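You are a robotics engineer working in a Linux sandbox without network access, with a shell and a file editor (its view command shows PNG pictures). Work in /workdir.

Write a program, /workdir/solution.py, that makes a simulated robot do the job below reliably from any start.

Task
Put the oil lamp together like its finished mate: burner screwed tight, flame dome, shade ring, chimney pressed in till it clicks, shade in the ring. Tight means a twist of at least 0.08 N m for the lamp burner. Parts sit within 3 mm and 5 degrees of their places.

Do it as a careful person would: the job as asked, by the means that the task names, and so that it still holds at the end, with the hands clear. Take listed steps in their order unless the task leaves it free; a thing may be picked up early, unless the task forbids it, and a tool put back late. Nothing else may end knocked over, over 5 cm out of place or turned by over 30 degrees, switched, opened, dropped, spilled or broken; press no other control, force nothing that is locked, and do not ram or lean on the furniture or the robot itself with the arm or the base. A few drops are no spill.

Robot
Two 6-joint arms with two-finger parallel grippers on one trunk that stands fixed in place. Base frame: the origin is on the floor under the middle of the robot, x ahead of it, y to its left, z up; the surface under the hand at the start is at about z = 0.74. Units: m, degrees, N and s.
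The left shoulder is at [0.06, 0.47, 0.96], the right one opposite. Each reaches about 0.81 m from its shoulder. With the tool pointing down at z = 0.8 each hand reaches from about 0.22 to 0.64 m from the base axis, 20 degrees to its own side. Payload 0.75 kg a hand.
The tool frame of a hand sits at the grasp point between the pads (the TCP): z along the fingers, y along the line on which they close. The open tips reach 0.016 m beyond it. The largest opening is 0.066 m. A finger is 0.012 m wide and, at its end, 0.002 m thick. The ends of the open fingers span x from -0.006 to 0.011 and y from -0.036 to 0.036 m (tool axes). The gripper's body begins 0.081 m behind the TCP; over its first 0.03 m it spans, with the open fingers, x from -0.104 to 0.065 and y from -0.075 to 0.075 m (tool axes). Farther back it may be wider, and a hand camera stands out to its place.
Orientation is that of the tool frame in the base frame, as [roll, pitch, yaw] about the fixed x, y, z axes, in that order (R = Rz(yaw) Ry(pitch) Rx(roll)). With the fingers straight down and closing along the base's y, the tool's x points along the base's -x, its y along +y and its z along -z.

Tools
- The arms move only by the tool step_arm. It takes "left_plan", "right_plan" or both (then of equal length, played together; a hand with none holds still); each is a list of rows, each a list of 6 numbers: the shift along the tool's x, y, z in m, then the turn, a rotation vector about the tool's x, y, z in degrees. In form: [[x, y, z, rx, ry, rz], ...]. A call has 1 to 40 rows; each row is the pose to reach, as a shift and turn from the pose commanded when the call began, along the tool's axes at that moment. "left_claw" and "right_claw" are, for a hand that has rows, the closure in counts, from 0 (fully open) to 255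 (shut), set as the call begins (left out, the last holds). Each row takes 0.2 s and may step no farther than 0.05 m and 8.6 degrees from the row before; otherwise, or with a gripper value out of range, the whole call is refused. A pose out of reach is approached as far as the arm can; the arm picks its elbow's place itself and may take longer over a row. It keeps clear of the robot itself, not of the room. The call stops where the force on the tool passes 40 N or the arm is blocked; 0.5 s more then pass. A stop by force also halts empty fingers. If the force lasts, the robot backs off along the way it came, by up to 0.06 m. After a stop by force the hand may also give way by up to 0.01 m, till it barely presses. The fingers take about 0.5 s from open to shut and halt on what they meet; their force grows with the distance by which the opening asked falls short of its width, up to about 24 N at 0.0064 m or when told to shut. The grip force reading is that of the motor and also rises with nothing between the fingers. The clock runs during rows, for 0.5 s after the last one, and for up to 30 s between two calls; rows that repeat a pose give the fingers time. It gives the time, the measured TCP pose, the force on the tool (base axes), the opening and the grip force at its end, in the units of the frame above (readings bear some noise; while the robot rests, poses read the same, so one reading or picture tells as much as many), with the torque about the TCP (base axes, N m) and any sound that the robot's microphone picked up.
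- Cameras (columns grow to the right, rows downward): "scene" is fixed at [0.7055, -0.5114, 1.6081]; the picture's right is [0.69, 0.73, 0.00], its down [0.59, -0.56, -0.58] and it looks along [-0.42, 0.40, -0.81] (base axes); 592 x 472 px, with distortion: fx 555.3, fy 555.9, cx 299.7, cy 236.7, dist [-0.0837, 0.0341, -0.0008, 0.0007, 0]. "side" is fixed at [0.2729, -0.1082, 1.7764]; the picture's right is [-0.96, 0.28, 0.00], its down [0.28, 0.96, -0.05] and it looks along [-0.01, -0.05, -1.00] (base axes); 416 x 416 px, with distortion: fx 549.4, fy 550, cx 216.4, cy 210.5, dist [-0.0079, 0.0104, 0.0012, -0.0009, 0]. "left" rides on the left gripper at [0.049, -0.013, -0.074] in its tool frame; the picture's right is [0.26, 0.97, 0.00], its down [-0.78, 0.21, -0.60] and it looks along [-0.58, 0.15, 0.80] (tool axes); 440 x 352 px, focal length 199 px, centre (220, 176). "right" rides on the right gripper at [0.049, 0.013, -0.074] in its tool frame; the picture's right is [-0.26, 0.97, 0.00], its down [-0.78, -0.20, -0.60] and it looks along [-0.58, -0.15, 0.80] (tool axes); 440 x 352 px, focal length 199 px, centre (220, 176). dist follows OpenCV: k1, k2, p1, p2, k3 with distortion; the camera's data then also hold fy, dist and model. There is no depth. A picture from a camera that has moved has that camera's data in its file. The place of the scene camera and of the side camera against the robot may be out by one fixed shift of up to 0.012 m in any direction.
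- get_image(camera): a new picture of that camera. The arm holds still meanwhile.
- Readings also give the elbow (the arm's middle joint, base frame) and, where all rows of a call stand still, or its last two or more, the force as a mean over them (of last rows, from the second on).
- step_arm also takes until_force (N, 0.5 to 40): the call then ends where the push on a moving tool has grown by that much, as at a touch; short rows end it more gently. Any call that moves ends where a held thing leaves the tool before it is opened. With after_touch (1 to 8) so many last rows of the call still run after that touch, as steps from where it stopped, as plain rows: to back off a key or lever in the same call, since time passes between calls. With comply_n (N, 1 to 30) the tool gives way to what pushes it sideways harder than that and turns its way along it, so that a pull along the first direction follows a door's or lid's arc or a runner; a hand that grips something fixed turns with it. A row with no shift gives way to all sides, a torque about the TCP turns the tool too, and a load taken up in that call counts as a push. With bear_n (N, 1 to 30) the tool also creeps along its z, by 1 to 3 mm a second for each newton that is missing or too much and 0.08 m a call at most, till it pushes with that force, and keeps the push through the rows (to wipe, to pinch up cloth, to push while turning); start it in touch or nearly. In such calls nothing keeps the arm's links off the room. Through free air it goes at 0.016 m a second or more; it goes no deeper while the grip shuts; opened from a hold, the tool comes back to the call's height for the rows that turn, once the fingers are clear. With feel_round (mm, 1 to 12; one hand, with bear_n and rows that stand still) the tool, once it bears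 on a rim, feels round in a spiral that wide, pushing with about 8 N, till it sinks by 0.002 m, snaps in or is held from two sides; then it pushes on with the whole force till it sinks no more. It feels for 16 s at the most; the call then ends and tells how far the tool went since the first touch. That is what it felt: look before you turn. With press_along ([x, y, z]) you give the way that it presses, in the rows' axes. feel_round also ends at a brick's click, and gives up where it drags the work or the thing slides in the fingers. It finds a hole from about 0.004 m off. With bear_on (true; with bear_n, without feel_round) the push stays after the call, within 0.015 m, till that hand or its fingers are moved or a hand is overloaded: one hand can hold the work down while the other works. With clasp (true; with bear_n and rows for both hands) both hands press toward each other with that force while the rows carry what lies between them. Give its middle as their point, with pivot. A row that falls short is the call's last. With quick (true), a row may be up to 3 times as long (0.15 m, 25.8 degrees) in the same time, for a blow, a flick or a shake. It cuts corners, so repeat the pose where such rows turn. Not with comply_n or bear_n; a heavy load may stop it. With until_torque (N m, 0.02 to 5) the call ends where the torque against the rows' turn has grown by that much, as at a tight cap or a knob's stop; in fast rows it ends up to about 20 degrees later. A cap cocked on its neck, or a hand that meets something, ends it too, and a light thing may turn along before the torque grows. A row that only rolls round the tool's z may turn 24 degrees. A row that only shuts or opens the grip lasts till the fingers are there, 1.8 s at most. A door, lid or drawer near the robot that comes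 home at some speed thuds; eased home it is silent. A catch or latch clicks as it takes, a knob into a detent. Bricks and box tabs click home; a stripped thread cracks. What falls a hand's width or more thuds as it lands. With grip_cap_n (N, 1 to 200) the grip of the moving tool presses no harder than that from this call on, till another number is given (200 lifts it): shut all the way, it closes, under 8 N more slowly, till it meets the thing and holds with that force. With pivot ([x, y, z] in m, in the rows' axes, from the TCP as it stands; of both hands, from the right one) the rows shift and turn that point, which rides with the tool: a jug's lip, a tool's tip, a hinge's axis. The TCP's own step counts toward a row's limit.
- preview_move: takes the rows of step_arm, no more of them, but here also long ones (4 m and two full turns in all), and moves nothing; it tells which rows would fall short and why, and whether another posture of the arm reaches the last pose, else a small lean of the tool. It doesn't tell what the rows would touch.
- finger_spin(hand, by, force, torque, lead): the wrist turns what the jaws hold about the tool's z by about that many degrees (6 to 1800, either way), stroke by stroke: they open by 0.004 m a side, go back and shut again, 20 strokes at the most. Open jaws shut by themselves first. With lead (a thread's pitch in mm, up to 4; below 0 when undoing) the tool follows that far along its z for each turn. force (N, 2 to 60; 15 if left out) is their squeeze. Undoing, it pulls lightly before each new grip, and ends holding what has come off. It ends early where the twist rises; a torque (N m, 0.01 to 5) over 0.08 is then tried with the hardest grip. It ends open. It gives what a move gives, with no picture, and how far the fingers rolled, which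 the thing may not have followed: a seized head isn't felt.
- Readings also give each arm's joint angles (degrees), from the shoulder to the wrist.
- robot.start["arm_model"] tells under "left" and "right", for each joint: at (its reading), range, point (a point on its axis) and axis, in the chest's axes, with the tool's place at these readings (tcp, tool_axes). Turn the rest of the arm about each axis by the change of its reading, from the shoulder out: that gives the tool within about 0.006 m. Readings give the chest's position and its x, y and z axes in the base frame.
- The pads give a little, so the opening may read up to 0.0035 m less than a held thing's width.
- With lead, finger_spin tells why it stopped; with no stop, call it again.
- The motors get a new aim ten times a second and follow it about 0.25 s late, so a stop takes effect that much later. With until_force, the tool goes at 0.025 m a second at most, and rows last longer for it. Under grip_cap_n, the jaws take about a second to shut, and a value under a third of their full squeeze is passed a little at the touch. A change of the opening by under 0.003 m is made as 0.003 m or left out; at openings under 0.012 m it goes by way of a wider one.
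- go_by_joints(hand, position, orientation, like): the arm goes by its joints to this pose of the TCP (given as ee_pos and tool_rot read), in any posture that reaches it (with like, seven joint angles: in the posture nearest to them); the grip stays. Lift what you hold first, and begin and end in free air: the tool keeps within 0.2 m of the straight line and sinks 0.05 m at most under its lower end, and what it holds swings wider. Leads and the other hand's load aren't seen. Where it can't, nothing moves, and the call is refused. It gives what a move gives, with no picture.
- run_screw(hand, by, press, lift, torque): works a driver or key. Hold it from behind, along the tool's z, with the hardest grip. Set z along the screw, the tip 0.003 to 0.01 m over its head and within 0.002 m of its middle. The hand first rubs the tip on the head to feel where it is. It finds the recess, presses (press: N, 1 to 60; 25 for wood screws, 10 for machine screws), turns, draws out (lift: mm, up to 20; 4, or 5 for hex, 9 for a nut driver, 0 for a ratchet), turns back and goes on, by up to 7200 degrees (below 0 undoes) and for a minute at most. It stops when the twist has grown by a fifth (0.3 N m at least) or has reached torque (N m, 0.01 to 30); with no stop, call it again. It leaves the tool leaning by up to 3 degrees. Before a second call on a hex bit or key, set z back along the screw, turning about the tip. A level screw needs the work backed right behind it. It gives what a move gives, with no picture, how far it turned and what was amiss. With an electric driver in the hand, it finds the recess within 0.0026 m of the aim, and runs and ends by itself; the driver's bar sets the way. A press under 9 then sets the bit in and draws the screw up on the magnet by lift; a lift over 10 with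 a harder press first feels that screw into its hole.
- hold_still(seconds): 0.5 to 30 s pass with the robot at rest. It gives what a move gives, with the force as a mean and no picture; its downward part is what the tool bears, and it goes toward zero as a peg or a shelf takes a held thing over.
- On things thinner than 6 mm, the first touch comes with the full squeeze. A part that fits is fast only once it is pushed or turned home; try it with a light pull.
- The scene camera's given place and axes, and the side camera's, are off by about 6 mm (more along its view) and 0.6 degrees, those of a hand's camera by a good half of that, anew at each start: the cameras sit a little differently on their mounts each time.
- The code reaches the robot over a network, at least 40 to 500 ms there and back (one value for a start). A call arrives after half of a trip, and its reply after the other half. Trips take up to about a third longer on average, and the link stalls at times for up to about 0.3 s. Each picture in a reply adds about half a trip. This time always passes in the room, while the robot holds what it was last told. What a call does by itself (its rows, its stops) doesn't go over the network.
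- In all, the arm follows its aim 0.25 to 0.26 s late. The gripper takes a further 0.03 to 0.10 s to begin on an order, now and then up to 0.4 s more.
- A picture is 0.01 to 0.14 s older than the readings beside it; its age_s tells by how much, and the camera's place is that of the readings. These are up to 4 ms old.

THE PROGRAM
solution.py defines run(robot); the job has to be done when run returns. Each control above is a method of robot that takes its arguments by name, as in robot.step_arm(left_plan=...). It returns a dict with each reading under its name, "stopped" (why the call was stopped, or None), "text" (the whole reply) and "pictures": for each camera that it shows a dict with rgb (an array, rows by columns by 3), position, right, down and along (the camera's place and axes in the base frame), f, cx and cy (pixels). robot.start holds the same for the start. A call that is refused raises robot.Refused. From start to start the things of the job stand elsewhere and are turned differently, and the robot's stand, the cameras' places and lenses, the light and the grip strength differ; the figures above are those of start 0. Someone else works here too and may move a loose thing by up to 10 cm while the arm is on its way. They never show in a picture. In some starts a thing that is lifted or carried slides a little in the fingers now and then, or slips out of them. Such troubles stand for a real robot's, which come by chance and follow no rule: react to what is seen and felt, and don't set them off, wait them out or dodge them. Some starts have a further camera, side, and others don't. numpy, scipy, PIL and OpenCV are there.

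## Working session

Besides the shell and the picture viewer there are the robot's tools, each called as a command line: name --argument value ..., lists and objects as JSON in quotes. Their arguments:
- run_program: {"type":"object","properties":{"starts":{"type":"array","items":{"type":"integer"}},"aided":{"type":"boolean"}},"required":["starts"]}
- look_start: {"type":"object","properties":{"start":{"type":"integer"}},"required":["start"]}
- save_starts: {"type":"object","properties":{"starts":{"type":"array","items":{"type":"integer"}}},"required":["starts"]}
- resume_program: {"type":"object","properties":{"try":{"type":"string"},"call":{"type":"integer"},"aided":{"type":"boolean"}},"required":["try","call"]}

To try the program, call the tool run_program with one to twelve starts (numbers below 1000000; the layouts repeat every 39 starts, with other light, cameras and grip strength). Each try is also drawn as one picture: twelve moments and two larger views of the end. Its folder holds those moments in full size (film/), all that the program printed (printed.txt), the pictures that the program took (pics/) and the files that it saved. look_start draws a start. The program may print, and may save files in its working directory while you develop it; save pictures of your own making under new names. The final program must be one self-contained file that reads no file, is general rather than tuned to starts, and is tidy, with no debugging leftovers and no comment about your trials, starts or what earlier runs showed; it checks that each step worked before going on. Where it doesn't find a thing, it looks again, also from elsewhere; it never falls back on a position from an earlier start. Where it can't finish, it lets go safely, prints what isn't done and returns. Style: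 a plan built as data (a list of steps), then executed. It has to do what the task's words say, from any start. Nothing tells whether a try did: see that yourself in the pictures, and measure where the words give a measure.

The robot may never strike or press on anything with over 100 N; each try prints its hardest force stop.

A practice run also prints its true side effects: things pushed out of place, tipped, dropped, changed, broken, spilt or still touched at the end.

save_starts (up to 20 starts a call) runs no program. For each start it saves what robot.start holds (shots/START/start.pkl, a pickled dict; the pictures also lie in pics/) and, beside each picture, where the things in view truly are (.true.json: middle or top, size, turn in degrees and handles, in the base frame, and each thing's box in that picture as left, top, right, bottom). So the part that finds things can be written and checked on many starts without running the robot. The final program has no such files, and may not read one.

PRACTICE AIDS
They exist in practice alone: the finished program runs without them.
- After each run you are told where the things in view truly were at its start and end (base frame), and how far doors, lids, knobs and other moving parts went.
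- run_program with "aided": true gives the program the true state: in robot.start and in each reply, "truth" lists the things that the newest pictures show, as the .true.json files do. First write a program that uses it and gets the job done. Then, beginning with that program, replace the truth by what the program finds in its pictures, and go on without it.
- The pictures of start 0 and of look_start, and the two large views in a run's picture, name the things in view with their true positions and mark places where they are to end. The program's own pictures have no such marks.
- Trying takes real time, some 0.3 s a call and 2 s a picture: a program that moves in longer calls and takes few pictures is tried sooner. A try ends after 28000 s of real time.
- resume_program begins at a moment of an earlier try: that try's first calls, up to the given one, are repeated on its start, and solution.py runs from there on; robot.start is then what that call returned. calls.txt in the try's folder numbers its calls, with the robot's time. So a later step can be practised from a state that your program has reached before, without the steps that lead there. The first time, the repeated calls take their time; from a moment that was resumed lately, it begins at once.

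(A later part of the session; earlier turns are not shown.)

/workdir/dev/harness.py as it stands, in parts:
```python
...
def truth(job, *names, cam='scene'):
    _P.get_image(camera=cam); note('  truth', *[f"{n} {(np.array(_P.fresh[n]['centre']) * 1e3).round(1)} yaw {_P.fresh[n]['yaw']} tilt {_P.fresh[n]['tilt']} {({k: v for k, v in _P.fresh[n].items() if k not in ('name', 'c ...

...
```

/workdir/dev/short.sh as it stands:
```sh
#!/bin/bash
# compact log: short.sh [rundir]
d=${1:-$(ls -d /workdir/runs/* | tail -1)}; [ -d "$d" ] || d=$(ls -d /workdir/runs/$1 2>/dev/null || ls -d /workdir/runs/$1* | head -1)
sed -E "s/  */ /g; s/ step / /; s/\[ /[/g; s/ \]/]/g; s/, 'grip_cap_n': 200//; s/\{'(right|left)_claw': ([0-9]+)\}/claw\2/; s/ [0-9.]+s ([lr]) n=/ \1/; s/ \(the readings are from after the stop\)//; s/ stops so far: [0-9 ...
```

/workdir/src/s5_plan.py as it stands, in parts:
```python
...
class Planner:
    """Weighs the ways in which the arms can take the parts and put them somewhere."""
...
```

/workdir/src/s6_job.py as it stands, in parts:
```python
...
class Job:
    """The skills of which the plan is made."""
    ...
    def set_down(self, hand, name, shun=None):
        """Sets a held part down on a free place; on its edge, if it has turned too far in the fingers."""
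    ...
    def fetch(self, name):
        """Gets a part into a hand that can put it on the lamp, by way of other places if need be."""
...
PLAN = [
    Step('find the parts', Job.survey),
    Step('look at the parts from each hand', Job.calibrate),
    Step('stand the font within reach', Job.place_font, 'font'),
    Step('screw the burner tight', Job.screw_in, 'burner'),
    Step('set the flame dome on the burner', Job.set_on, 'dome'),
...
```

```bash
cd /workdir; cat src/s3_world.py
```

```text
# ---------------------------------------------------------------- what is known of the room

SEAT = {'burner': 0.0895, 'dome': 0.1141, 'ring': 0.1082, 'chimney': 0.1141, 'shade': 0.1095}
# The leans of its axis at which a thing can rest on the table, and further ones after it has toppled.
RESTS = {'font': [0], 'burner': [0], 'dome': [0], 'ring': [0], 'shade': [0], 'chimney': [97.5, 0], 'mate': [0]}
TOPPLED = {'burner': [50, 115], 'dome': [90, 180]}
# The ring's spokes and the stem of the burner's wheel: how many, from and to what radius, at what height,
# and how far the prongs that may hide them stand above the part's shape.
RODS = {'ring': (3, 0.029, 0.038, 0.002, 0), 'burner': (1, 0.028, 0.034, 0.011, 0.016)}
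# How far behind the fingertips the pads pinch the parts that may swivel between them.
SWIVELS = {'burner': 0.008, 'dome': 0.003, 'ring': 0.003, 'chimney': 0.008}
MATE_PARTS = {'mate shade': 'shade', 'mate chimney': 'chimney'}
JOINT_DOUBT = np.array([1.3, 0.5, 0.5, 2.5, 1.2, 2.5])
JOINT_DRIFT = np.array([0.3, 0.15, 0.15, 0.25, 0.2, 0.25])
ON_TABLE = spread([25, 25, 0.15], [0.1, 0.1, 20])
PROPPED = spread([0, 0, 1.5], [5, 5, 0])
NUDGE = spread([5, 5, 0], [0, 0, 5])
ON_SEAT = spread([0.25, 0.25, 0.4], 0.3)


def camera_mount(hand):
    side = MIRROR[hand]
    axes = np.array([[-0.2559 * side, 0.9667, 0], [-0.7758, -0.2054 * side, -0.5966],
                     [-0.5768, -0.1527 * side, 0.8025]]).T
    return pose([0.0488, 0.013 * side, -0.0739], Rotation.from_matrix(axes).as_matrix())


MOUNT = {hand: camera_mount(hand) for hand in HANDS}


def resting(shape, lean, spot, heading=0.0):
    """The frame of a shape that touches the table with its middle above the spot."""
    axes = spin(Z, heading) @ spin(Y, lean)
    middle, depth = axes @ shape.middle, (shape.start @ -axes[2, ::2]).max()
    return pose([spot[0] - middle[0], spot[1] - middle[1], TABLE + depth], axes)


def heading_of(way):
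    return np.degrees(np.arctan2(way[1], way[0]))


@dataclass
class Body:
    """A thing, placed in its parent's frame: the table's (None), a hand's or another thing's."""
    shape: Shape
    parent: str
    base: np.ndarray


class World:
    """The Kalman filter over the things' poses and the errors of the arms and the cameras."""

    def __init__(self):
        doubts = {camera: spread(7, 0.6) for camera in ('scene', 'side')}
        for hand in HANDS:
            doubts[hand, 'joints'] = np.diag(np.radians(JOINT_DOUBT) ** 2)
            doubts[hand, 'drift'] = np.diag(np.radians(JOINT_DRIFT) ** 2)
            doubts[hand, 'mount'] = spread(3.2, 0.3)
        doubts.update({name: spread(1, 1) for name in [*RESTS, *MATE_PARTS]})
        self.slot = {key: slice(6 * i, 6 * i + 6) for i, key in enumerate(doubts)}
        self.state, self.doubt = np.zeros(6 * len(doubts)), np.zeros((6 * len(doubts),) * 2)
        for key, block in doubts.items():
            self.reset(key, block)
        self.bodies, self.lost, self.fixed, self.grey = {}, set(), {}, {}
        self.joints, self.gap, self.drift_at = {}, {}, {}
        self.finger_fits, self.stood = dict.fromkeys(HANDS, 0), []
        self.upset, self.studied = set(), set()

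    def reset(self, key, block):
        slot = self.slot[key]
        self.state[slot], self.doubt[slot], self.doubt[:, slot] = 0, 0, 0
        self.doubt[slot, slot] = block

    def loosen(self, key, block):
        self.doubt[self.slot[key], self.slot[key]] += block

    def put(self, name, parent, base, doubt):
        self.bodies[name] = Body(SHAPES[MATE_PARTS.get(name, name.replace('mate', 'font'))], parent, base)
        self.reset(name, doubt)
        self.lost.discard(name)

    def lose(self, name):
        """Notes that a thing has gone from its place, and may have toppled if it is of that kind."""
        self.lost.add(name)
        self.upset |= {name} & set(TOPPLED)

    def rests(self, name):
        return RESTS[name] + (TOPPLED[name] if name in self.upset else [])

    def rested(self, name, frame):
        """The frame, as near to this one as can be, in which a thing rests on the table."""
        shape = SHAPES[name.replace('mate', 'font')]
        lean = min(self.rests(name), key=lambda lean: abs(lean - angle(frame[:3, 2], Z)))
        heading = heading_of(frame[:3, 2] if lean % 180 else frame[:3, 0])
        return resting(shape, lean, carry(frame, shape.middle), heading)

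    def lay(self, name, frame, doubt):
        """Enters a thing as resting on the table; a toppled burner may be propped up by its wheel."""
        frame = self.rested(name, frame)
        self.put(name, None, frame, doubt + PROPPED * (name == 'burner' and frame[2, 2] < 0.9))

    def mount(self, name):
        """Enters a held part as left on the lamp, which may have been drawn along under it."""
        part, font = self.within(name, 'font'), self.bodies['font']
        aside = part[:3, 3] * [1, 1, 0]
        self.bodies['font'] = replace(font, base=shifted(font.base, font.base[:3, :3] @ aside))
        self.loosen('font', NUDGE / 2)
        self.put(name, 'font', shifted(part, -aside), spread(2, 2.5))

    def seat(self, name):
        """Enters a part as centred on its seat, from where it helps to place the lamp."""
        self.put(name, 'font', pose(Z * SEAT[name]), ON_SEAT)
        self.loosen('font', NUDGE / 25)

    def inland(self, spot):
        """How far a spot lies within the rectangle of table on which things have been seen standing."""
        return min(*(spot[:2] - np.min(self.stood, 0)), *(np.max(self.stood, 0) - spot[:2]))

    def map_table(self, view):
        """Widens that rectangle to the front and the right, as far as a view shows even, bare table."""
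        spots, eye = table_grid(0.005), view.frame[:3, 3]
        uv = view.project(spots).reshape(len(np.unique(spots[:, 1])), -1, 2)
        over_robot = spots[:, 0] + (eye[0] - spots[:, 0]) * (ROBOT_TOP - TABLE) / (eye[2] - TABLE) < ROBOT_FRONT
        logs, tinted = (cv2.GaussianBlur(sample(image, uv), (0, 0), 0.8)
                        for image in (np.log(view.image + 10), view.colours['table'] * view.free))
        even = (cv2.morphologyEx(logs, cv2.MORPH_GRADIENT, disc(1)).max(2) < 0.08) & (tinted > 0.5)
        even &= ~over_robot.reshape(even.shape)
        depth = cv2.distanceTransform(np.pad(np.uint8(even), 1), cv2.DIST_L2, 5)[1:-1, 1:-1] * 0.005
        patch = cv2.connectedComponents(np.uint8(depth > 0.025))[1].ravel()
        low, high = np.min(self.stood, 0), np.max(self.stood, 0)
        within = ((spots[:, :2] > low) & (spots[:, :2] < high)).all(1)
        bare = (patch == np.bincount(patch[within & (patch > 0)], minlength=1).argmax()) & (depth.ravel() > 0.055)
        self.stood.append(np.min([low, *spots[bare, :2]], 0))

    def known(self):
        """The things whose place is known."""
        return [name for name, body in self.bodies.items() if not {name, body.parent} & self.lost]

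    def supposing(self, font=None, seated=(), gone=()):
        """A copy of the world with the font elsewhere, some parts on the lamp, or some things out of the way."""
        world = copy.copy(self)
        world.bodies, world.lost = dict(self.bodies), self.lost | set(gone)
        world.state, world.doubt = self.state.copy(), self.doubt.copy()
        if font is not None:
            world.put('font', None, font, ON_TABLE)
        for name in seated:
            world.seat(name)
        return world

    def obstacles(self, *but):
        """The things that stand about, but for these and what sits on them: (shape, inverse frame)."""
        return [(self.bodies[name].shape, inverse(self.frame(name))) for name in self.known()
                if not {name, self.bodies[name].parent} & {*but, *HANDS}]

    def tilt(self, name):
        return angle(self.frame(name)[:3, 2], Z)

    def offsets(self, hand, q, state=None):
        """What must be added to the read joint angles q to get the true ones."""
        state = self.state if state is None else state
        kept = np.exp(-norm(q - self.drift_at.get(hand, q)) / 70)
        return np.degrees(state[self.slot[hand, 'joints']] + kept * state[self.slot[hand, 'drift']])

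    def posture(self, hand, state=None):
        return self.joints[hand] + self.offsets(hand, self.joints[hand], state)

    def frame(self, name, state=None):
        """The true frame of a thing or of a hand's tool."""
        state = self.state if state is None else state
        if name in HANDS:
            return forward(name, self.posture(name, state))
        body = self.bodies[name]
        local = nudged(body.base, state[self.slot[name]])
        return self.frame(body.parent, state) @ local if body.parent else local

    def eye(self, camera, state=None):
        state = self.state if state is None else state
        if camera in HANDS:
            return self.frame(camera, state) @ nudged(MOUNT[camera], state[self.slot[camera, 'mount']])
        return nudged(self.fixed[camera], state[self.slot[camera]])

    def middle(self, name):
        return carry(self.frame(name), self.bodies[name].shape.middle)

    def within(self, name, other):
        return inverse(self.frame(other)) @ self.frame(name)

    def keys(self, name):
        """The slots on which a thing's or a tool's frame depends."""
        if name in HANDS:
            return [(name, 'joints'), (name, 'drift')]
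        return [name] + self.keys(self.bodies[name].parent) if name else []

    def sighting(self, camera, name, state, frame=None):
        """A thing's frame, or a given one, in a camera's frame, and its slopes against the state."""
        def local(at):
            return inverse(self.eye(camera, at)) @ (self.frame(name, at) if name else frame)

        keys = self.keys(camera) + [(camera, 'mount')] if camera in HANDS else [camera]
        here, slopes = local(state), np.zeros((6, len(state)))
        for key in set(keys + self.keys(name)):
            for i in range(len(state))[self.slot[key]]:
                moved = state.copy()
                moved[i] += 1e-5
                slopes[:, i] = change(here, local(moved)) / 1e-5
        return here, slopes

    def expectation(self, view, name, frame=None):
        """How unsure it is where a thing, or a given frame, lies against a view (base axes)."""
        slopes = np.kron(np.eye(2), view.frame[:3, :3]) @ self.sighting(view.camera, name, self.state, frame)[1]
        return slopes @ self.doubt @ slopes.T

    def absorb(self, view, name, fit, floor, gate=np.inf):
        """Updates the filter with a fit, unless it is too much of a surprise."""
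        turn = np.kron(np.eye(2), view.frame[:3, :3])
        floor, information = turn.T @ floor @ turn, turn.T @ fit.information @ turn
        damping = np.linalg.inv(np.eye(6) + information @ floor)
        information, pull = damping @ information, damping @ turn.T @ fit.pull
        seen, state = inverse(view.frame) @ fit.frame, self.state
        for _ in range(3):
            here, slopes = self.sighting(view.camera, name, state)
            expected = slopes @ self.doubt @ slopes.T
            mix = np.linalg.inv(np.eye(6) + information @ expected)
            force = mix @ (information @ (change(here, seen) + slopes @ (state - self.state)) + pull)
            state, before = self.state + self.doubt @ slopes.T @ force, state
            if abs(state - before).max() < 0.004:
                break
        if force @ (expected + floor) @ force > gate:
            return False
        doubt = self.doubt - self.doubt @ slopes.T @ mix @ information @ slopes @ self.doubt
        self.state, self.doubt = state, (doubt + doubt.T) / 2
        view.frame = self.eye(view.camera)
        return True

    def view(self, camera, picture):
        """Makes a picture ready for use: its place, what the robot hides in it and its colours."""
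        for hand in HANDS:
            kept = np.exp(-norm(self.joints[hand] - self.drift_at.get(hand, self.joints[hand])) / 70)
            slot, self.drift_at[hand] = self.slot[hand, 'drift'], self.joints[hand]
            self.state[slot] *= kept
            self.doubt[slot] *= kept
            self.doubt[:, slot] *= kept
            self.loosen((hand, 'drift'), np.diag(np.radians(JOINT_DRIFT) ** 2) * (1 - kept ** 2))
        if camera not in HANDS:
            axes = np.column_stack([picture[key] for key in ('right', 'down', 'along')])
            self.fixed.setdefault(camera, pose(picture['position'], Rotation.from_matrix(axes).as_matrix()))
        view = View(camera, picture, self.eye(camera))
        if camera in HANDS and self.finger_fits[camera] < 2 and self.gap[camera] > OPEN - 0.002:
            self.finger_fits[camera] += self.fit_fingers(view)
        for hand in HANDS:
            elbow, wrist, tool = chain(hand, self.posture(hand))
            cuts = carry(tool, finger_cuts(self.gap[hand], FINGER[:, 0]))
            solids = [finger[k:k + 2].reshape(-1, 3) for finger in cuts for k in range(len(FINGER) - 1)]
            if hand != camera:
                ball = unit(box_points((-1, 1), (-1, 1), (-1, 1), 1.1)) * 0.04
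                solids += [carry(tool, list(itertools.product(*box))) for box in GRIPPER_BOXES]
                solids += [np.vstack([a + ball, b + ball]) for a, b in ((SHOULDER[hand], elbow), (elbow, wrist))]
            view.cover(solids, 3)
        self.grey[camera] = view.sort_colours(self.grey.get(camera))
        return view

    def fit_fingers(self, view):
        """Finds the place of a hand's camera on its mount from the edges of its open fingers."""
        cuts = finger_cuts(OPEN, FINGER[:2, 0])
        cuts[:, 1, 0, 1] += [0.0034, -0.0034]
        points, tangents, inner = [], [], []
        for (tip, back) in cuts:
            for a, b, count in ((tip[0], back[0], 24), (tip[0], tip[2], 4), (tip[3], back[3], 24)):
                points += list(np.linspace(a, b, count + 2)[1:-1])
                tangents += [b - a] * count
                inner += [0.8 * tip.mean(0) + 0.2 * back.mean(0)] * count
        points, tangents, inner = np.array(points), np.array(tangents), np.array(inner)
        tool = expected = self.frame(view.camera)
        uv = view.project(carry(tool, points))
        normal = unit(view.project(carry(tool, points + tangents * 0.01)) - uv)[:, ::-1] * [1, -1]
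        normal *= np.sign(((uv - view.project(carry(tool, inner))) * normal).sum(1))[:, None]
        dark = -np.log(cv2.GaussianBlur(view.image.mean(2), (0, 0), 0.6) + 10)
        shifts = np.array(list(itertools.product(np.linspace(-0.0105, 0.0105, 15), repeat=3)))
        uv = view.project(carry(tool, points) + shifts[:, None])
        score = np.clip(sample(dark, uv - 3 * normal) - sample(dark, uv + 3 * normal), -0.25, 0.25).mean(1)
        tool = shifted(tool, shifts[score.argmax()])
        stiffness = np.linalg.inv(spread(6, 0.3))
        for reach in (6, 4, 3, 2):
            at = carry(tool, points)
            offset, strength = view.seek(view.project(at), normal, reach, dark)
            slopes, twist = view.slopes(at, normal, tool[:3, 3]), np.zeros(6)
            for _ in range(4):
                miss = offset - slopes @ twist
                trust = ramp(strength, 0.03, 0.12) / (1 + (miss / (0.3 * reach)) ** 2) * 4 / reach ** 2
                information = slopes.T @ (slopes * trust[:, None])
                twist = np.linalg.solve(information + stiffness,
                                        slopes.T @ (trust * offset) + stiffness @ change(tool, expected))
            tool = nudged(tool, twist)
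        fit = Fit(tool, information, slopes.T @ (trust * miss), np.mean((abs(miss) < 0.8) & (strength > 0.03)), 1)
        return fit.quality > 0.7 and self.absorb(view, view.camera, fit, spread(0.6, 0.3), 40)

    def screens(self, *but):
        return [(self.bodies[name].shape, self.frame(name)) for name in self.known() if name not in but]

    @staticmethod
    def locate(view, shape, expected, doubt, screens):
        """Fits a shape near where it is expected, by colour first if that is unsure by some pixels."""
        middle = carry(expected, shape.middle)
        uv, scale = view.project(middle), view.scale(middle)
        slopes = view.slopes(np.array([middle, middle]), np.eye(2), expected[:3, 3])
        blur = slopes @ doubt @ slopes.T
        reach, start, reaches = 3 * np.sqrt(np.linalg.eigvalsh(blur)[-1]), expected, (3, 2, 1.5)
        if reach > 4:
            for reach in (reach, reach / 4) if reach > 25 else (reach,):
                shift = view.match(shape, start, min(reach, 70), screens)[1]
                shift += view.project(carry(start, shape.middle)) - uv
                start = nudged(expected, doubt @ slopes.T @ np.linalg.solve(blur, shift))
            reaches = [r for r in (12, 8, 5, 4) if r <= max(4, 0.2 * shape.size * scale)] + [3, 2, 1.5]
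        return view.fit(shape, start, expected, 2 * doubt + spread(0.4, 0.5), screens, reaches)

    def track(self, view, name):
        """Updates the filter from a thing in a view: True if seen, False if missed, None if out of sight."""
        shape, frame, screens = self.bodies[name].shape, self.frame(name), self.screens(name)
        middle = carry(frame, shape.middle)
        if view.depth(middle) < 0.03 or abs(view.project(middle) - view.centre).max() > 380:
            return None
        share = view.outline(shape, frame, screens, 6).share
        if share < 0.15:
            return None
        ray, blur = middle - view.frame[:3, 3], 0.25 / (shape.size * view.scale(middle))
        floor = spread(0.25 + norm(ray), 0.3 + np.degrees(blur) * 2)
        floor[:3, :3] += np.outer(ray, ray) * blur ** 2
        fit = self.locate(view, shape, frame, self.expectation(view, name), screens)
        if fit.quality > 0.72 and self.absorb(view, name, fit, floor, 22):
            return True
        if share > 0.4 and self.bodies[name].parent in (None, *HANDS):
            kept = self.bodies[name], self.state.copy(), self.doubt.copy()
            moved = self.refit(view, name, screens)
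            if moved.quality > np.clip(fit.quality + 0.08, 0.65, 0.78) and self.absorb(view, name, moved, floor, 22):
                return True
            self.bodies[name], self.state, self.doubt = kept
        if fit.quality > 0.5 and self.absorb(view, name, fit, floor, 22):
            return True
        return False if share > 0.45 else None

    def refit(self, view, name, screens):
        """Fits a thing anew that may have been nudged on the table, or have slid or turned in the fingers."""
        shape, hand, frame = self.bodies[name].shape, self.bodies[name].parent, self.frame(name)
        self.loosen(name, spread(3, 6) if hand else NUDGE)
        fit = self.locate(view, shape, frame, self.expectation(view, name), screens)
        if hand and name in SWIVELS:
            pads = self.frame(hand) @ pose(FINGERTIP - Z * SWIVELS[name])
            options = [(fit.quality + 0.05, fit)]
            for turn in range(-60, 61, 5):
                start = pads @ pose(axes=spin(Y, turn)) @ inverse(pads) @ frame
                turned = self.locate(view, shape, start, spread(1.2, 1.5), screens)
                options.append((turned.quality * (turned.share > 0.3) - abs(turn) / 500, turned))
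            fit = max(options, key=lambda option: option[0])[1]
            self.put(name, hand, inverse(self.frame(hand)) @ fit.frame, spread(2, 3))
        return fit

    def observe(self, view, *but):
        """Tracks everything in a view, the largest first, and tells what was seen and what was missed."""
        def rank(name):
            shape = self.bodies[name].shape
            return shape.size * view.scale(self.middle(name)) * (0.3 if shape.colour == 'glass' else 1)

        names = sorted(set(self.known()) - {'mate chimney', *but}, key=rank, reverse=True)
        return {name: self.track(view, name) for name in names}

    def anchor(self, view):
        """Takes in the first view of a hand's camera, starting from the thing with which the most others agree."""
        most, best = 0, self
        for name in self.known():
            world, own = self.supposing(), copy.copy(view)
            if world.track(own, name):
                votes = sum({True: 1, None: 0, False: -0.3}[found] for found in world.observe(own, name).values())
                if votes > most:
                    most, best = votes, world
        self.state, self.doubt = best.state, best.doubt
        return most > 0

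    def suspects(self, view, name):
        """The frames at which a view seems to show a thing resting on the table."""
        shape, rise = (SHAPES['shade'], SEAT['shade']) if name == 'mate' else (SHAPES[name], 0)
        screens, found = self.screens(name), []
        spots = table_grid(0.04)
        middles = spots + Z * (rise + min(shape.height / 2, shape.radius))
        size = shape.size * view.scale(middles)
        total = cv2.integral(view.colours[shape.colour] * view.free)
        half = (0.6 * size + 0.02 * view.scale(middles))[:, None]
        (u0, v0), (u1, v1) = (np.clip(view.project(middles) + way * half, 0, view.free.shape[::-1]).astype(int).T
                              for way in (-1, 1))
        mass = (total[v1, u1] - total[v0, u1] - total[v1, u0] + total[v0, u0]) / size ** 2
        for spot in spots[(mass > 0.3) & (view.depth(middles) > 0.06)]:
            for lean in self.rests(name):
                for heading in range(0, 360, 24) if lean % 180 else [0]:
                    frame = shifted(resting(shape, lean, spot, heading), Z * rise)
                    middle = carry(frame, shape.middle)
                    score, shift = view.match(shape, frame, 0.024 * view.scale(middle))
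                    if score > 0.25:
                        slopes = view.slopes(np.array([middle, middle]), np.eye(2), middle)[:, :2]
                        found.append((score, shifted(frame, [*np.linalg.solve(slopes, shift), 0])))
        suspects, taken = [], []
        for _, frame in sorted(found, key=lambda entry: -entry[0]):
            middle = carry(frame, shape.middle)
            if (len(taken) < 8 and not self.clashes(name, frame)
                    and not any(norm(middle - at) < 0.02 and axis @ frame[:3, 2] > 0.7 for at, axis in taken)):
                taken.append((middle, frame[:3, 2]))
                fit = self.locate(view, shape, frame, spread([4, 4, 0.5], [0.3, 0.3, 8]), screens)
                if fit.quality > 0.2:
                    suspects.append(self.rested(name, fit.frame))
        return suspects

    def clashes(self, name, frame):
        """Whether a thing at this frame would stand where another one is."""
        points = carry(frame, SHAPES['shade' if name == 'mate' else name].points())
        return any((self.bodies[other].shape.distance(carry(inverse(self.frame(other)), points)) < 0).mean() > 0.2
                   for other in self.known() if other != name)

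    def evidence(self, view, name, frame):
        """How strongly a view speaks for (above zero) or against a thing at this frame."""
        pieces = [(SHAPES.get(name), frame, self.screens(name))]
        if name == 'mate':
            top = (SHAPES['shade'], shifted(frame, Z * SEAT['shade']))
            pieces = [(*top, []), (SHAPES['font'], frame, [top])]
        total = 0
        for shape, at, screens in pieces:
            share = view.outline(shape, at, screens, 6).share if view.depth(at[:3, 3]) > 0.04 else 0
            if share > 0.25:
                doubt = spread([6, 6, 1], [0.3, 0.3, 4]) + self.expectation(view, None, at)
                fit = self.locate(view, shape, at, doubt, screens)
                support = view.match(shape, fit.frame, 1, screens)[0] * (0.6 + 0.4 * fit.quality) - 0.3
                total += support * share * (1 if support > 0 else 3 if name == 'mate' else 1.5)
        return total

    def oddness(self, name, frame):
        """What it counts against a thing that was seen before to have toppled, or to lie far out."""
        if name not in self.bodies:
            return 0
        return 0.12 * (name in self.upset and frame[2, 2] < 0.9) + 0.25 * ramp(-self.inland(frame[:3, 3]), 0.06, 0.16)

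    def search(self, name, views, earlier=()):
        """Looks for a thing all over the table, in new views and earlier ones, and enters it if it is found."""
        every = [*views, *earlier]
        options = [(sum(self.evidence(view, name, frame) for view in every) - self.oddness(name, frame), frame)
                   for view in every for frame in self.suspects(view, name)]
        support, frame = max(options, key=lambda option: option[0], default=(0, None))
        if support < 0.1 * (1 + len(earlier)):
            return False
        self.lay(name, frame, ON_TABLE / 4)
        self.stood.append(self.middle(name)[:2])
        self.studied.discard(name)
        if name == 'mate':
            for part, kind in MATE_PARTS.items():
                self.put(part, name, pose(Z * SEAT[kind]), spread(0.5, 0.3))
        for view in views:
            view.frame = self.eye(view.camera)
            self.track(view, 'mate shade' if name == 'mate' else name)
        return True

    def search_lamp(self, name, views):
        """Looks for a part that has come down on the lamp, straight or askew, and enters it if it is found."""
        shape, font, screens, options = SHAPES[name], self.frame('font'), self.screens(name), []
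        leans = [np.eye(3)] + [spin(spin(Z, turn) @ X, 14) for turn in range(0, 360, 60)]
        for view in [view for view in views if view.shows(carry(font, [Z * SEAT[name]]))]:
            for rise, axes in itertools.product((0.002, 0.009, 0.016), leans):
                start = font @ pose(Z * (SEAT[name] + rise), axes)
                fit = self.locate(view, shape, start, spread(3, 6), screens)
                if fit.share > 0.35 and norm(change(start, fit.frame)[:3]) < 0.012:
                    options.append((fit.quality * ramp(view.match(shape, fit.frame, 1, screens)[0], -0.2, 0.1),
                                    inverse(font) @ fit.frame))
        quality, frame = max(options, key=lambda option: option[0], default=(0, None))
        if quality < 0.65:
            return False
        self.put(name, 'font', frame, spread(2, 4))
        self.studied.discard(name)
        for view in views:
            self.track(view, name)
        return True

    def find_turn(self, view, name):
        """Turns a part's frame so that its x runs along one of its rods: where one shows, or else is hidden."""
        count, inner, outer, height, prongs = RODS[name]
        turns, body, frame = np.arange(0, 360, 3), self.bodies[name], self.frame(name)
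        points = np.array([spin(Z, turn) @ [r, 0, height] for turn in turns for r in np.linspace(inner, outer, 6)])
        rays, clear = unit(carry(inverse(frame), view.frame[:3, 3]) - points), view.shows(carry(frame, points))
        for rise in (0, prongs / 2, prongs):
            clear &= ~body.shape.blocks(points - Z * rise, rays, np.inf)
        brass = sample(view.colours['brass'], view.project(carry(frame, points))[None])[0]
        brass = np.where(clear, brass, 0.15).reshape(count, -1, 6).mean((0, 2))
        score = sum(np.roll(brass, k) * 0.5 ** abs(k) for k in range(-15, 16)) / 3
        self.bodies[name] = replace(body, base=body.base @ pose(axes=spin(Z, turns[score.argmax()])))
        self.studied.add(name)
```

```bash
cd /workdir; cat src/s2_vision.py
```

```text
# ---------------------------------------------------------------- shapes

class Shape:
    """A solid of revolution, drawn as closed loops of (radius, height) in mm, anticlockwise."""
    CELL = 0.0001

    def __init__(self, colour, *loops):
        loops = [np.array(loop) / 1000 for loop in loops]
        self.colour = colour
        self.start = np.vstack(loops)
        self.run = np.vstack([np.roll(loop, -1, 0) - loop for loop in loops])
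        before = np.vstack([loop - np.roll(loop, 1, 0) for loop in loops])
        self.normal, self.normal_before = (unit(d[:, ::-1] * [1, -1]) for d in (self.run, before))
        self.radius, self.height = self.start.max(0)
        self.middle = Z * self.height / 2
        self.size = np.hypot(self.radius, self.height / 2)
        solid = np.zeros((int(self.height / self.CELL) + 6, int(self.radius / self.CELL) + 5), np.uint8)
        for loop in loops:
            cv2.fillPoly(solid, [np.round(loop / self.CELL + [0, 2]).astype(np.int32)], 1)
        self.solid = cv2.erode(solid, np.ones((3, 3), np.uint8)) > 0
        heights = np.linspace(0, self.height, int(self.height / 0.003) + 2)
        rows = solid[np.round(heights / self.CELL + 2).astype(int)]
        self.skin = np.column_stack([(rows * np.arange(rows.shape[1])).max(1) * self.CELL, heights])

    def points(self):
        """Points spread over the outside."""
        turn = np.radians(np.arange(0, 360, 30))
        r, z = self.skin[np.linspace(0, len(self.skin) - 1, 7).astype(int)].T[..., None]
        return np.stack([r * np.cos(turn), r * np.sin(turn), z + 0 * turn], -1).reshape(-1, 3)

    def distance(self, points):
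        """How far points keep from the outside; below zero within it."""
        r = np.hypot(points[:, 0], points[:, 1])[:, None] - self.skin[:, 0]
        z = np.maximum(abs(points[:, 2:] - self.skin[:, 1]) - 0.0015, 0)
        return np.where(z > 0, np.hypot(np.maximum(r, 0), z), r).min(1)

    def blocks(self, starts, ways, length):
        """Which of these rays pass through the solid within their length."""
        nearest = ((self.middle - starts) * ways).sum(1)
        half = np.sqrt(np.maximum(self.size ** 2 + nearest ** 2 - ((self.middle - starts) ** 2).sum(1), 0))
        first, last = np.maximum(nearest - half, 0.0002), np.minimum(nearest + half, length)
        blocked = last > first
        t = first[blocked, None] + (last - first)[blocked, None] * np.linspace(0, 1, 90) ** 1.5
        at = starts[blocked, None] + ways[blocked, None] * t[..., None]
        row = np.clip(at[..., 2] / self.CELL + 2.5, 0, self.solid.shape[0] - 1).astype(int)
        column = np.minimum(np.hypot(at[..., 0], at[..., 1]) / self.CELL + 0.5, self.solid.shape[1] - 1)
        blocked[blocked] = self.solid[row, column.astype(int)].any(1)
        return blocked

    def edges(self, eye, step):
        """Edge points that can be seen from the eye, with their tangents and outward ways."""
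        off, facing = np.hypot(eye[0], eye[1]), np.arctan2(eye[1], eye[0])
        r, z = self.start.T
        a, b = self.normal_before, self.normal

        count = np.where(r > 0, 2 * np.pi * r / step + 6, 0).astype(int)
        i = np.repeat(np.arange(len(r)), count)
        turn = 2 * np.pi * (np.arange(len(i)) - (np.cumsum(count) - count)[i] + i % 2 / 2) / count[i]
        front_a, front_b = (n[i, 0] * (off * np.cos(turn) - r[i]) + n[i, 1] * (eye[2] - z[i]) > 0
                            for n in (a, b))
        convex, sharp = a[:, 0] * b[:, 1] > a[:, 1] * b[:, 0], (a * b).sum(1) < 0.6
        keep = (front_a != front_b) & convex[i] | front_a & front_b & sharp[i]
        i, turn = i[keep], turn[keep]
        circles = np.column_stack([turn, self.start[i], np.tile([0, 1, 0], (len(i), 1)), unit(a + b)[i]])

        grazing = (b[:, 0] * r - b[:, 1] * (eye[2] - z)) / np.maximum(b[:, 0] * off, 1e-9)
        count = np.where((b[:, 0] > 1e-6) & (abs(grazing) < 1), norm(self.run, axis=1) / step + 0.8, 0)
        count = count.astype(int)
        i = np.repeat(np.arange(len(r)), count)
        along = (np.arange(len(i)) - (np.cumsum(count) - count)[i] + 0.5) / count[i]
        sides = [np.column_stack([way * np.arccos(grazing[i]), self.start[i] + self.run[i] * along[:, None],
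                                  np.insert(unit(self.run)[i], 1, 0, axis=1), b[i]]) for way in (1, -1)]

        rows = np.vstack([circles] + sides)
        cos, sin = np.cos(rows[:, 0] + facing), np.sin(rows[:, 0] + facing)
        points, tangents, outward = (
            np.column_stack([out * cos - side * sin, out * sin + side * cos, up])
            for out, side, up in ((rows[:, 1], 0, rows[:, 2]), rows[:, 3:6].T, (rows[:, 6], 0, rows[:, 7])))
        seen = ~self.blocks(points + outward * 0.0001, unit(eye - points), np.inf)
        return points[seen], tangents[seen], outward[seen]


SHAPES = {
    'font': Shape('blue', [(0, 0), (39.8, 0), (39.8, 4.4), (26.2, 9), (16.4, 15.4), (13, 22.6), (12.7, 27.9),
                           (13.9, 33.7), (22.9, 40.6), (34, 46.9), (39.4, 52.1), (41.1, 61), (39.9, 67.9),
                           (32.3, 75.2), (24.1, 82.6), (15.3, 85.8), (14.3, 95.9), (11, 96), (10.8, 87),
                           (0, 87)]),
    'burner': Shape('brass', [(0, 0), (10.9, 0), (10.8, 6), (13.7, 6), (19.9, 11.5), (20, 15.4), (24, 15.6),
                              (24, 16.3), (20.5, 16.3), (20.5, 24.4), (6.1, 24.4), (6, 38), (4.7, 40), (0, 40)]),
    'dome': Shape('brass', [(11.1, 0), (12.4, 0), (12.4, 18.4), (11.2, 22.4), (7, 27), (6, 27), (10, 22),
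                            (11.1, 18)]),
    'ring': Shape('brass', [(40.9, 0), (49.3, 0), (49.9, 8.8), (48.5, 9), (47.4, 1.7), (40.9, 1.2)],
                  [(21, 0), (25.1, 0), (25.2, 7), (21, 7.2)]),
    'chimney': Shape('glass', [(14.7, 0), (16.25, 0), (16.2, 16.4), (21.55, 33.8), (21.6, 47.3), (14.1, 75),
                               (13.05, 108), (11.5, 108), (12.6, 75), (20, 47), (20, 34), (14.7, 16.5)]),
    'shade': Shape('pink', [(42.9, 0), (46.2, 0), (45.9, 8.1), (49.2, 12), (49.8, 18.3), (47.7, 28.5),
                            (44.1, 38.2), (36.7, 48), (30.5, 55.6), (25.3, 58.7), (24.8, 69.1), (21.6, 69.1),
                            (21.5, 58.5), (33, 48), (44, 25)]),
}
COLLAR = 0.086


# ---------------------------------------------------------------- pictures

def sample(image, uv):
    uv = uv.astype(np.float32)
    return cv2.remap(image, uv[..., 0], uv[..., 1], cv2.INTER_LINEAR, borderMode=cv2.BORDER_CONSTANT)


def disc(radius):
    return cv2.getStructuringElement(cv2.MORPH_ELLIPSE, (2 * radius + 1, 2 * radius + 1))


@dataclass
class Outline:
    """A shape's edge points in the room and in a picture; rim marks those against the background."""
    points: np.ndarray
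    uv: np.ndarray
    normal: np.ndarray
    rim: np.ndarray
    share: float


@dataclass
class Fit:
    """A fitted frame, what the picture says of a twist from it, and how well it agrees."""
    frame: np.ndarray
    information: np.ndarray = None
    pull: np.ndarray = None
    quality: float = 0.0
    share: float = 0.0


class View:
    """One picture with its lens, its place and the parts of it that the robot leaves free."""

    def __init__(self, camera, picture, frame):
        self.camera, self.frame = camera, frame
        self.image = picture['rgb'].astype(np.float32)
        self.focal = np.array([picture['f'], picture.get('fy', picture['f'])])
        self.centre = np.array([picture['cx'], picture['cy']]) - 0.5
        self.bend = np.array(picture.get('dist', np.zeros(5)), float)
        self.free = np.ones(self.image.shape[:2], np.float32)
        self.colours = {}

    def lens(self, local):
        depth = np.maximum(local[..., 2], 0.004)
        x, y = local[..., 0] / depth, local[..., 1] / depth
        if self.bend.any():
            k1, k2, p1, p2, k3 = self.bend
            r = np.minimum(x * x + y * y, 1)
            gain = 1 + r * (k1 + r * (k2 + r * k3))
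            x, y = (x * gain + 2 * p1 * x * y + p2 * (r + 2 * x * x),
                    y * gain + 2 * p2 * x * y + p1 * (r + 2 * y * y))
        return np.stack([x, y], -1) * self.focal + self.centre

    def project(self, points):
        return self.lens(carry(inverse(self.frame), points))

    def depth(self, points):
        return (points - self.frame[:3, 3]) @ self.frame[:3, 2]

    def scale(self, points):
        """Pixels to the metre at these points."""
        return self.focal[0] / np.maximum(self.depth(points), 0.02)

    def shows(self, points):
        return (sample(self.free, self.project(points)[None])[0] > 0.99) & (self.depth(points) > 0.02)

    def cover(self, solids, margin):
        """Takes convex solids, each given by its corners, out of the free part."""
        mask = np.zeros(self.free.shape, np.uint8)
        for corners in solids:
            if self.depth(corners).max() > 0.01:
                uv = np.clip(self.project(corners), -4000, 4000)
                cv2.fillConvexPoly(mask, cv2.convexHull(np.round(uv).astype(np.int32)), 1)
        self.free[cv2.dilate(mask, disc(margin)) > 0] = 0

    def sort_colours(self, grey):
        """Maps how much each pixel looks like each material; returns the table's tint and lightness."""
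        logs = np.log(cv2.GaussianBlur(self.image, (0, 0), 0.8) + 4)
        tint = np.dstack([logs[..., 0] - logs[..., 1], logs[..., 1] - logs[..., 2], logs.mean(2)])
        spots = table_grid(0.015, (0.22, 0.68), (-0.5, 0.2))
        spots = spots[self.shows(spots)]
        if len(spots) > 250 or grey is None:
            seen = sample(tint, self.project(spots)[None])[0] if len(spots) > 50 else tint.reshape(-1, 3)
            plain = (abs(seen[:, 0]) < 0.15) & (abs(seen[:, 1] - 0.06) < 0.17)
            grey = np.median(seen[plain] if plain.any() else seen, 0)
        red, yellow, light = np.moveaxis(tint - grey.astype(np.float32), -1, 0)
        soft = cv2.GaussianBlur(red, (0, 0), 1.0)
        self.colours = {
            'blue': ramp(-red - yellow, 0.14, 0.38),
            'brass': ramp(yellow, 0.2, 0.55) * ramp(red, 0.55, 0.42) * ramp(red, -0.05, 0.05),
            'pink': ramp(red, 0.07, 0.17) * ramp(yellow, 0.22, 0.14) * ramp(light, -1.0, -0.6),
            'glass': ramp(-soft, 0.012, 0.055) * ramp(-red - yellow, 0.25, 0.12) * ramp(light, -0.55, -0.25)
            * ramp(-soft, 0.24, 0.16),
            'table': ramp(np.hypot(red, yellow), 0.1, 0.04),
            'pale': ramp(np.hypot(red, yellow), 0.55, 0.35) * ramp(light, -0.6, -0.2)}
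        return grey

    def outline(self, shape, frame, screens=(), spacing=3.0):
        """The shape's edges that neither the robot nor one of the screens (shape, frame) hides."""
        eye = self.frame[:3, 3]
        local_eye = carry(inverse(frame), eye)
        step = max(spacing * norm(local_eye - shape.middle) / self.focal[0], shape.size / 25)
        local, tangents, outward = shape.edges(local_eye, step)
        beside = local + unit(np.cross(tangents, local - local_eye)) * np.sign(
            (np.cross(tangents, local - local_eye) * outward).sum(1))[:, None] * shape.size * 0.04
        rim = ~shape.blocks(np.tile(local_eye, (len(local), 1)), unit(beside - local_eye), np.inf)
        if shape.colour == 'blue':
            rim &= local[:, 2] < COLLAR
        points = carry(frame, local)
        keep = self.shows(points) if len(points) else np.zeros(0, bool)
        for screen, at in screens:
            starts, goal = carry(inverse(at), points[keep]), carry(inverse(at), eye)
            keep[keep] = ~screen.blocks(starts, unit(goal - starts), norm(goal - starts, axis=1))
        uv = self.project(points[keep])
        along = unit(self.project(carry(frame, local + tangents * 1e-4)[keep]) - uv)
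        normal = along[:, ::-1] * [1, -1]
        normal *= np.sign(((self.project(carry(frame, beside)[keep]) - uv) * normal).sum(1))[:, None]
        return Outline(points[keep], uv, normal, rim[keep], rim[keep].sum() / max(rim.sum(), 1))

    def seek(self, uv, normal, reach, image=None):
        """The offset and strength of the edge near each point: any edge, or a fall in the given image."""
        t = np.arange(-reach - 1, reach + 1.01, 0.5)
        line = uv[:, None] + normal[:, None] * t[:, None]
        across = (normal[:, ::-1] * [-1, 1])[:, None]
        values = sum(sample(self.image if image is None else image, line + across * k) for k in (-1, 0, 1)) / 3
        slope = values[:, :-2] - values[:, 2:]
        if image is None:
            light = slope.mean(-1)
            slope = np.sqrt(light ** 2 + 4 * ((slope - light[..., None]) ** 2).sum(-1))
        slope = np.maximum(slope, 0) * (sample(self.free, line)[:, 1:-1] > 0.99)
        before, here, after, t = slope[:, :-2], slope[:, 1:-1], slope[:, 2:], t[2:-2]
        peaks = here * ((here >= before) & (here > after) & (before > 0) & (after > 0))
        at = np.arange(len(uv)), (peaks * np.exp(-0.6 * (t / reach) ** 2)).argmax(1)
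        curve = np.minimum(before[at] - 2 * here[at] + after[at], -1e-6)
        return t[at[1]] + 0.5 * np.clip(0.5 * (before[at] - after[at]) / curve, -1, 1), peaks[at]

    def slopes(self, points, normal, origin):
        """How far each edge point moves along its normal for a twist about the origin."""
        uv = self.project(points)
        push = np.column_stack([((self.project(points + axis * 1e-5) - uv) * normal).sum(1) / 1e-5
                                for axis in np.eye(3)])
        return np.hstack([push, np.cross(points - origin, push)])

    def match(self, shape, frame, reach, screens=()):
        """Slides the outline over its colour's map; returns the best score and its shift in pixels."""
        line = self.outline(shape, frame, screens, 4.0)
        if line.rim.sum() < 10:
            return 0.0, np.zeros(2)
        pick = np.flatnonzero(line.rim)[::max(1, line.rim.sum() // 70)]
        size = shape.size * self.scale(carry(frame, shape.middle))
        depth = max(1.5, size * 0.04) if shape is SHAPES['ring'] else max(2.3, size * 0.08)
        ticks = np.linspace(-reach, reach, 2 * int(min(reach / depth * 1.2, 22)) + 3)
        shifts = np.stack(np.meshgrid(ticks, ticks), -1).reshape(-1, 2)
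        inside, outside = (line.uv[pick] + way * depth * line.normal[pick] + shifts[:, None] for way in (-1, 1))
        free = sample(self.free, inside) * sample(self.free, outside)
        colour = self.colours[shape.colour]
        score = ((sample(colour, inside) - sample(colour, outside)) * free).sum(1)
        score /= np.maximum(free.sum(1), len(pick) * min(0.55 / line.share, 1.6))
        best = (score - 0.03 * (norm(shifts, axis=1) / reach) ** 2).argmax()
        return score[best], shifts[best]

    def fit(self, shape, frame, expected, prior, screens=(), reaches=(3, 2, 1.5)):
        """Pulls the shape onto the picture's edges, from frame on, under a prior about expected."""
        stiffness = np.linalg.inv(prior)
        for reach in reaches:
            line = self.outline(shape, frame, screens)
            if line.rim.sum() < 10:
                return Fit(frame)
            by_colour = reach > 3
            offset, strength = self.seek(line.uv, line.normal, reach,
                                         self.colours[shape.colour] if by_colour else None)
            weight = ramp(strength, 0.04, 0.15) * line.rim if by_colour else ramp(strength, 2, 8)
            weight = weight * np.where(line.rim, 1, 0.5) * 8 / reach ** 2
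            offset += 0 if by_colour else 0.15 * line.rim
            slopes = self.slopes(line.points, line.normal, frame[:3, 3])
            twist, back = np.zeros(6), change(frame, expected)
            for width, power in ((0.6, 1), (0.4, 1), (0.35, 2), (0.35, 2), (0.35, 2)):
                trust = weight / (1 + ((offset - slopes @ twist) / (reach * width)) ** 2) ** power
                information = slopes.T @ (slopes * trust[:, None])
                twist = np.linalg.solve(information + stiffness, slopes.T @ (trust * offset) + stiffness @ back)
            frame = nudged(frame, twist)
        miss = offset - slopes @ twist
        on_edge = (ramp(abs(miss), 1.2, 0.7) * ramp(strength, 1.5, 4))[line.rim].mean()
        inset = max(1.5, (0.075 if shape.colour == 'glass' else 0.03) * shape.size * self.scale(frame[:3, 3]))
        inside, outside = ((line.uv + way * inset * line.normal)[None, line.rim] for way in (-1, 1))
        coloured = sample(self.colours[shape.colour], inside)
        if shape.colour == 'glass':
            pale = self.colours['pale']
            coloured = np.maximum(coloured, sample(pale, inside) - sample(pale, outside))
        return Fit(frame, information, slopes.T @ (trust * miss), on_edge * ramp(coloured.mean(), 0.1, 0.45),
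                   line.share)


def table_grid(step, x=(0.14, 0.84), y=(-0.66, 0.44)):
    return np.stack(np.meshgrid(np.arange(*x, step), np.arange(*y, step), [TABLE]), -1).reshape(-1, 3)
```

```bash
cd /workdir; cp -r src src_ctx11; cat > dev/e16.py <<'E'

_offer, _bad, _places = Job.offer, [], Planner.places
_NEED = [0]
Planner.places = lambda p, hand, name, shun=None, short=0: _places(p, hand, name, shun, short) if short >= _NEED[0] else []
def _spoil(job, name):
    while name == 'ring' and len(_bad) < 2:
        _bad.append(1); way = job.fetch(name); _NEED[0] = 30 * len(_bad)
        try: job.set_down(way.hand, name)
        finally: _NEED[0] = 0
        truth(job, 'ring')
    return _offer(job, name)
Job.offer = _spoil
del PLAN[6:]
E
python3 dev/mk.py e16.py 046_start9 144; ls runs/046_start9 | head -20
```

```text
calls.txt
film
film.png
log.txt
looks.pkl
mark_100.pkl
mark_105.pkl
mark_144.pkl
mark_152.pkl
mark_193.pkl
mark_201.pkl
mark_224.pkl
mark_232.pkl
mark_238.pkl
mark_30.pkl
mark_4.pkl
mark_80.pkl
mark_9.pkl
pics
printed.txt
```

resume_program --try "046_start9" --call 144 --aided true

```text
start 9: the program ran to its end; ended at 392 s after 71 calls; force stops 0; side effects: none; picture: runs/056_start9/film.png
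truly, at the start (base frame, m): china lamp font middle [0.35, -0.1, 0.788], turned 177.0 degrees; flame dome middle [0.479, -0.103, 0.753], turned -128.0 degrees; shade ring middle [0.335, 0.163, 0.744], turned 79.0 degrees; lamp shade middle [0.385, -0.251, 0.774], turned -143.0 degrees; lamp burner middle [0.354, 0.039, 0.76], turned 48.0 degrees; lamp chimney middle [0.518, -0.189, 0.76], turned 23.0 degrees; finished oil lamp middle [0.648, 0.03, 0.851], turned -120.0 degrees; new idler wheel middle [0.258, 0.4, 0.745], turned -90.0 degrees; cracked idler wheel middle [0.348, 0.395, 0.745], turned -90.0 degrees
truly, at the end (base frame, m): china lamp font middle [0.352, -0.103, 0.788], turned 165.0 degrees; flame dome middle [0.352, -0.102, 0.868], turned -173.0 degrees; shade ring middle [0.352, -0.103, 0.853], turned 94.0 degrees; lamp shade middle [0.385, -0.251, 0.774], turned -143.0 degrees; lamp burner middle [0.351, -0.098, 0.849], turned 102.0 degrees; lamp chimney middle [0.518, -0.189, 0.76], turned 23.0 degrees; finished oil lamp middle [0.648, 0.03, 0.851], turned -120.0 degrees; tent card middle [0.628, 0.15, 0.765], turned -90.0 degrees
The lamp is put together.
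```

```bash
cd /workdir; bash dev/short.sh runs/056_start9 | cut -c1-170 | grep -E "truth|>>|PRINT|search|stopped|misfit"
```

```text
>> set_down left ring
 misfit [31.93 185.7 -88.34] 30.6
>> leave left ring None
 truth ring [389. 82. 744.] yaw 17.0 tilt 0 ;
>> pick ring ('left',0.37,20,[51.0,29.0,98.0,-7.0,33.0,17.0])
>> set_down left ring
 misfit [32.01 177.75 -67.39] 60.1
>> leave left ring None
 truth ring [385. 68. 744.] yaw 100.0 tilt 0 ;
>> pick ring ('left',0.44,20,[50.0,30.0,96.0,3.0,34.0,-7.0])
>> align left ring 0.025
>> align left ring 0.015
>> sink left ring 0
 misfit [0.79 -1.78 -0.57] 0.5
>> leave left ring font
PRINT The lamp is put together.
```

```bash
cd /workdir; python3 dev/mk.py
```

```text
(no output)
```

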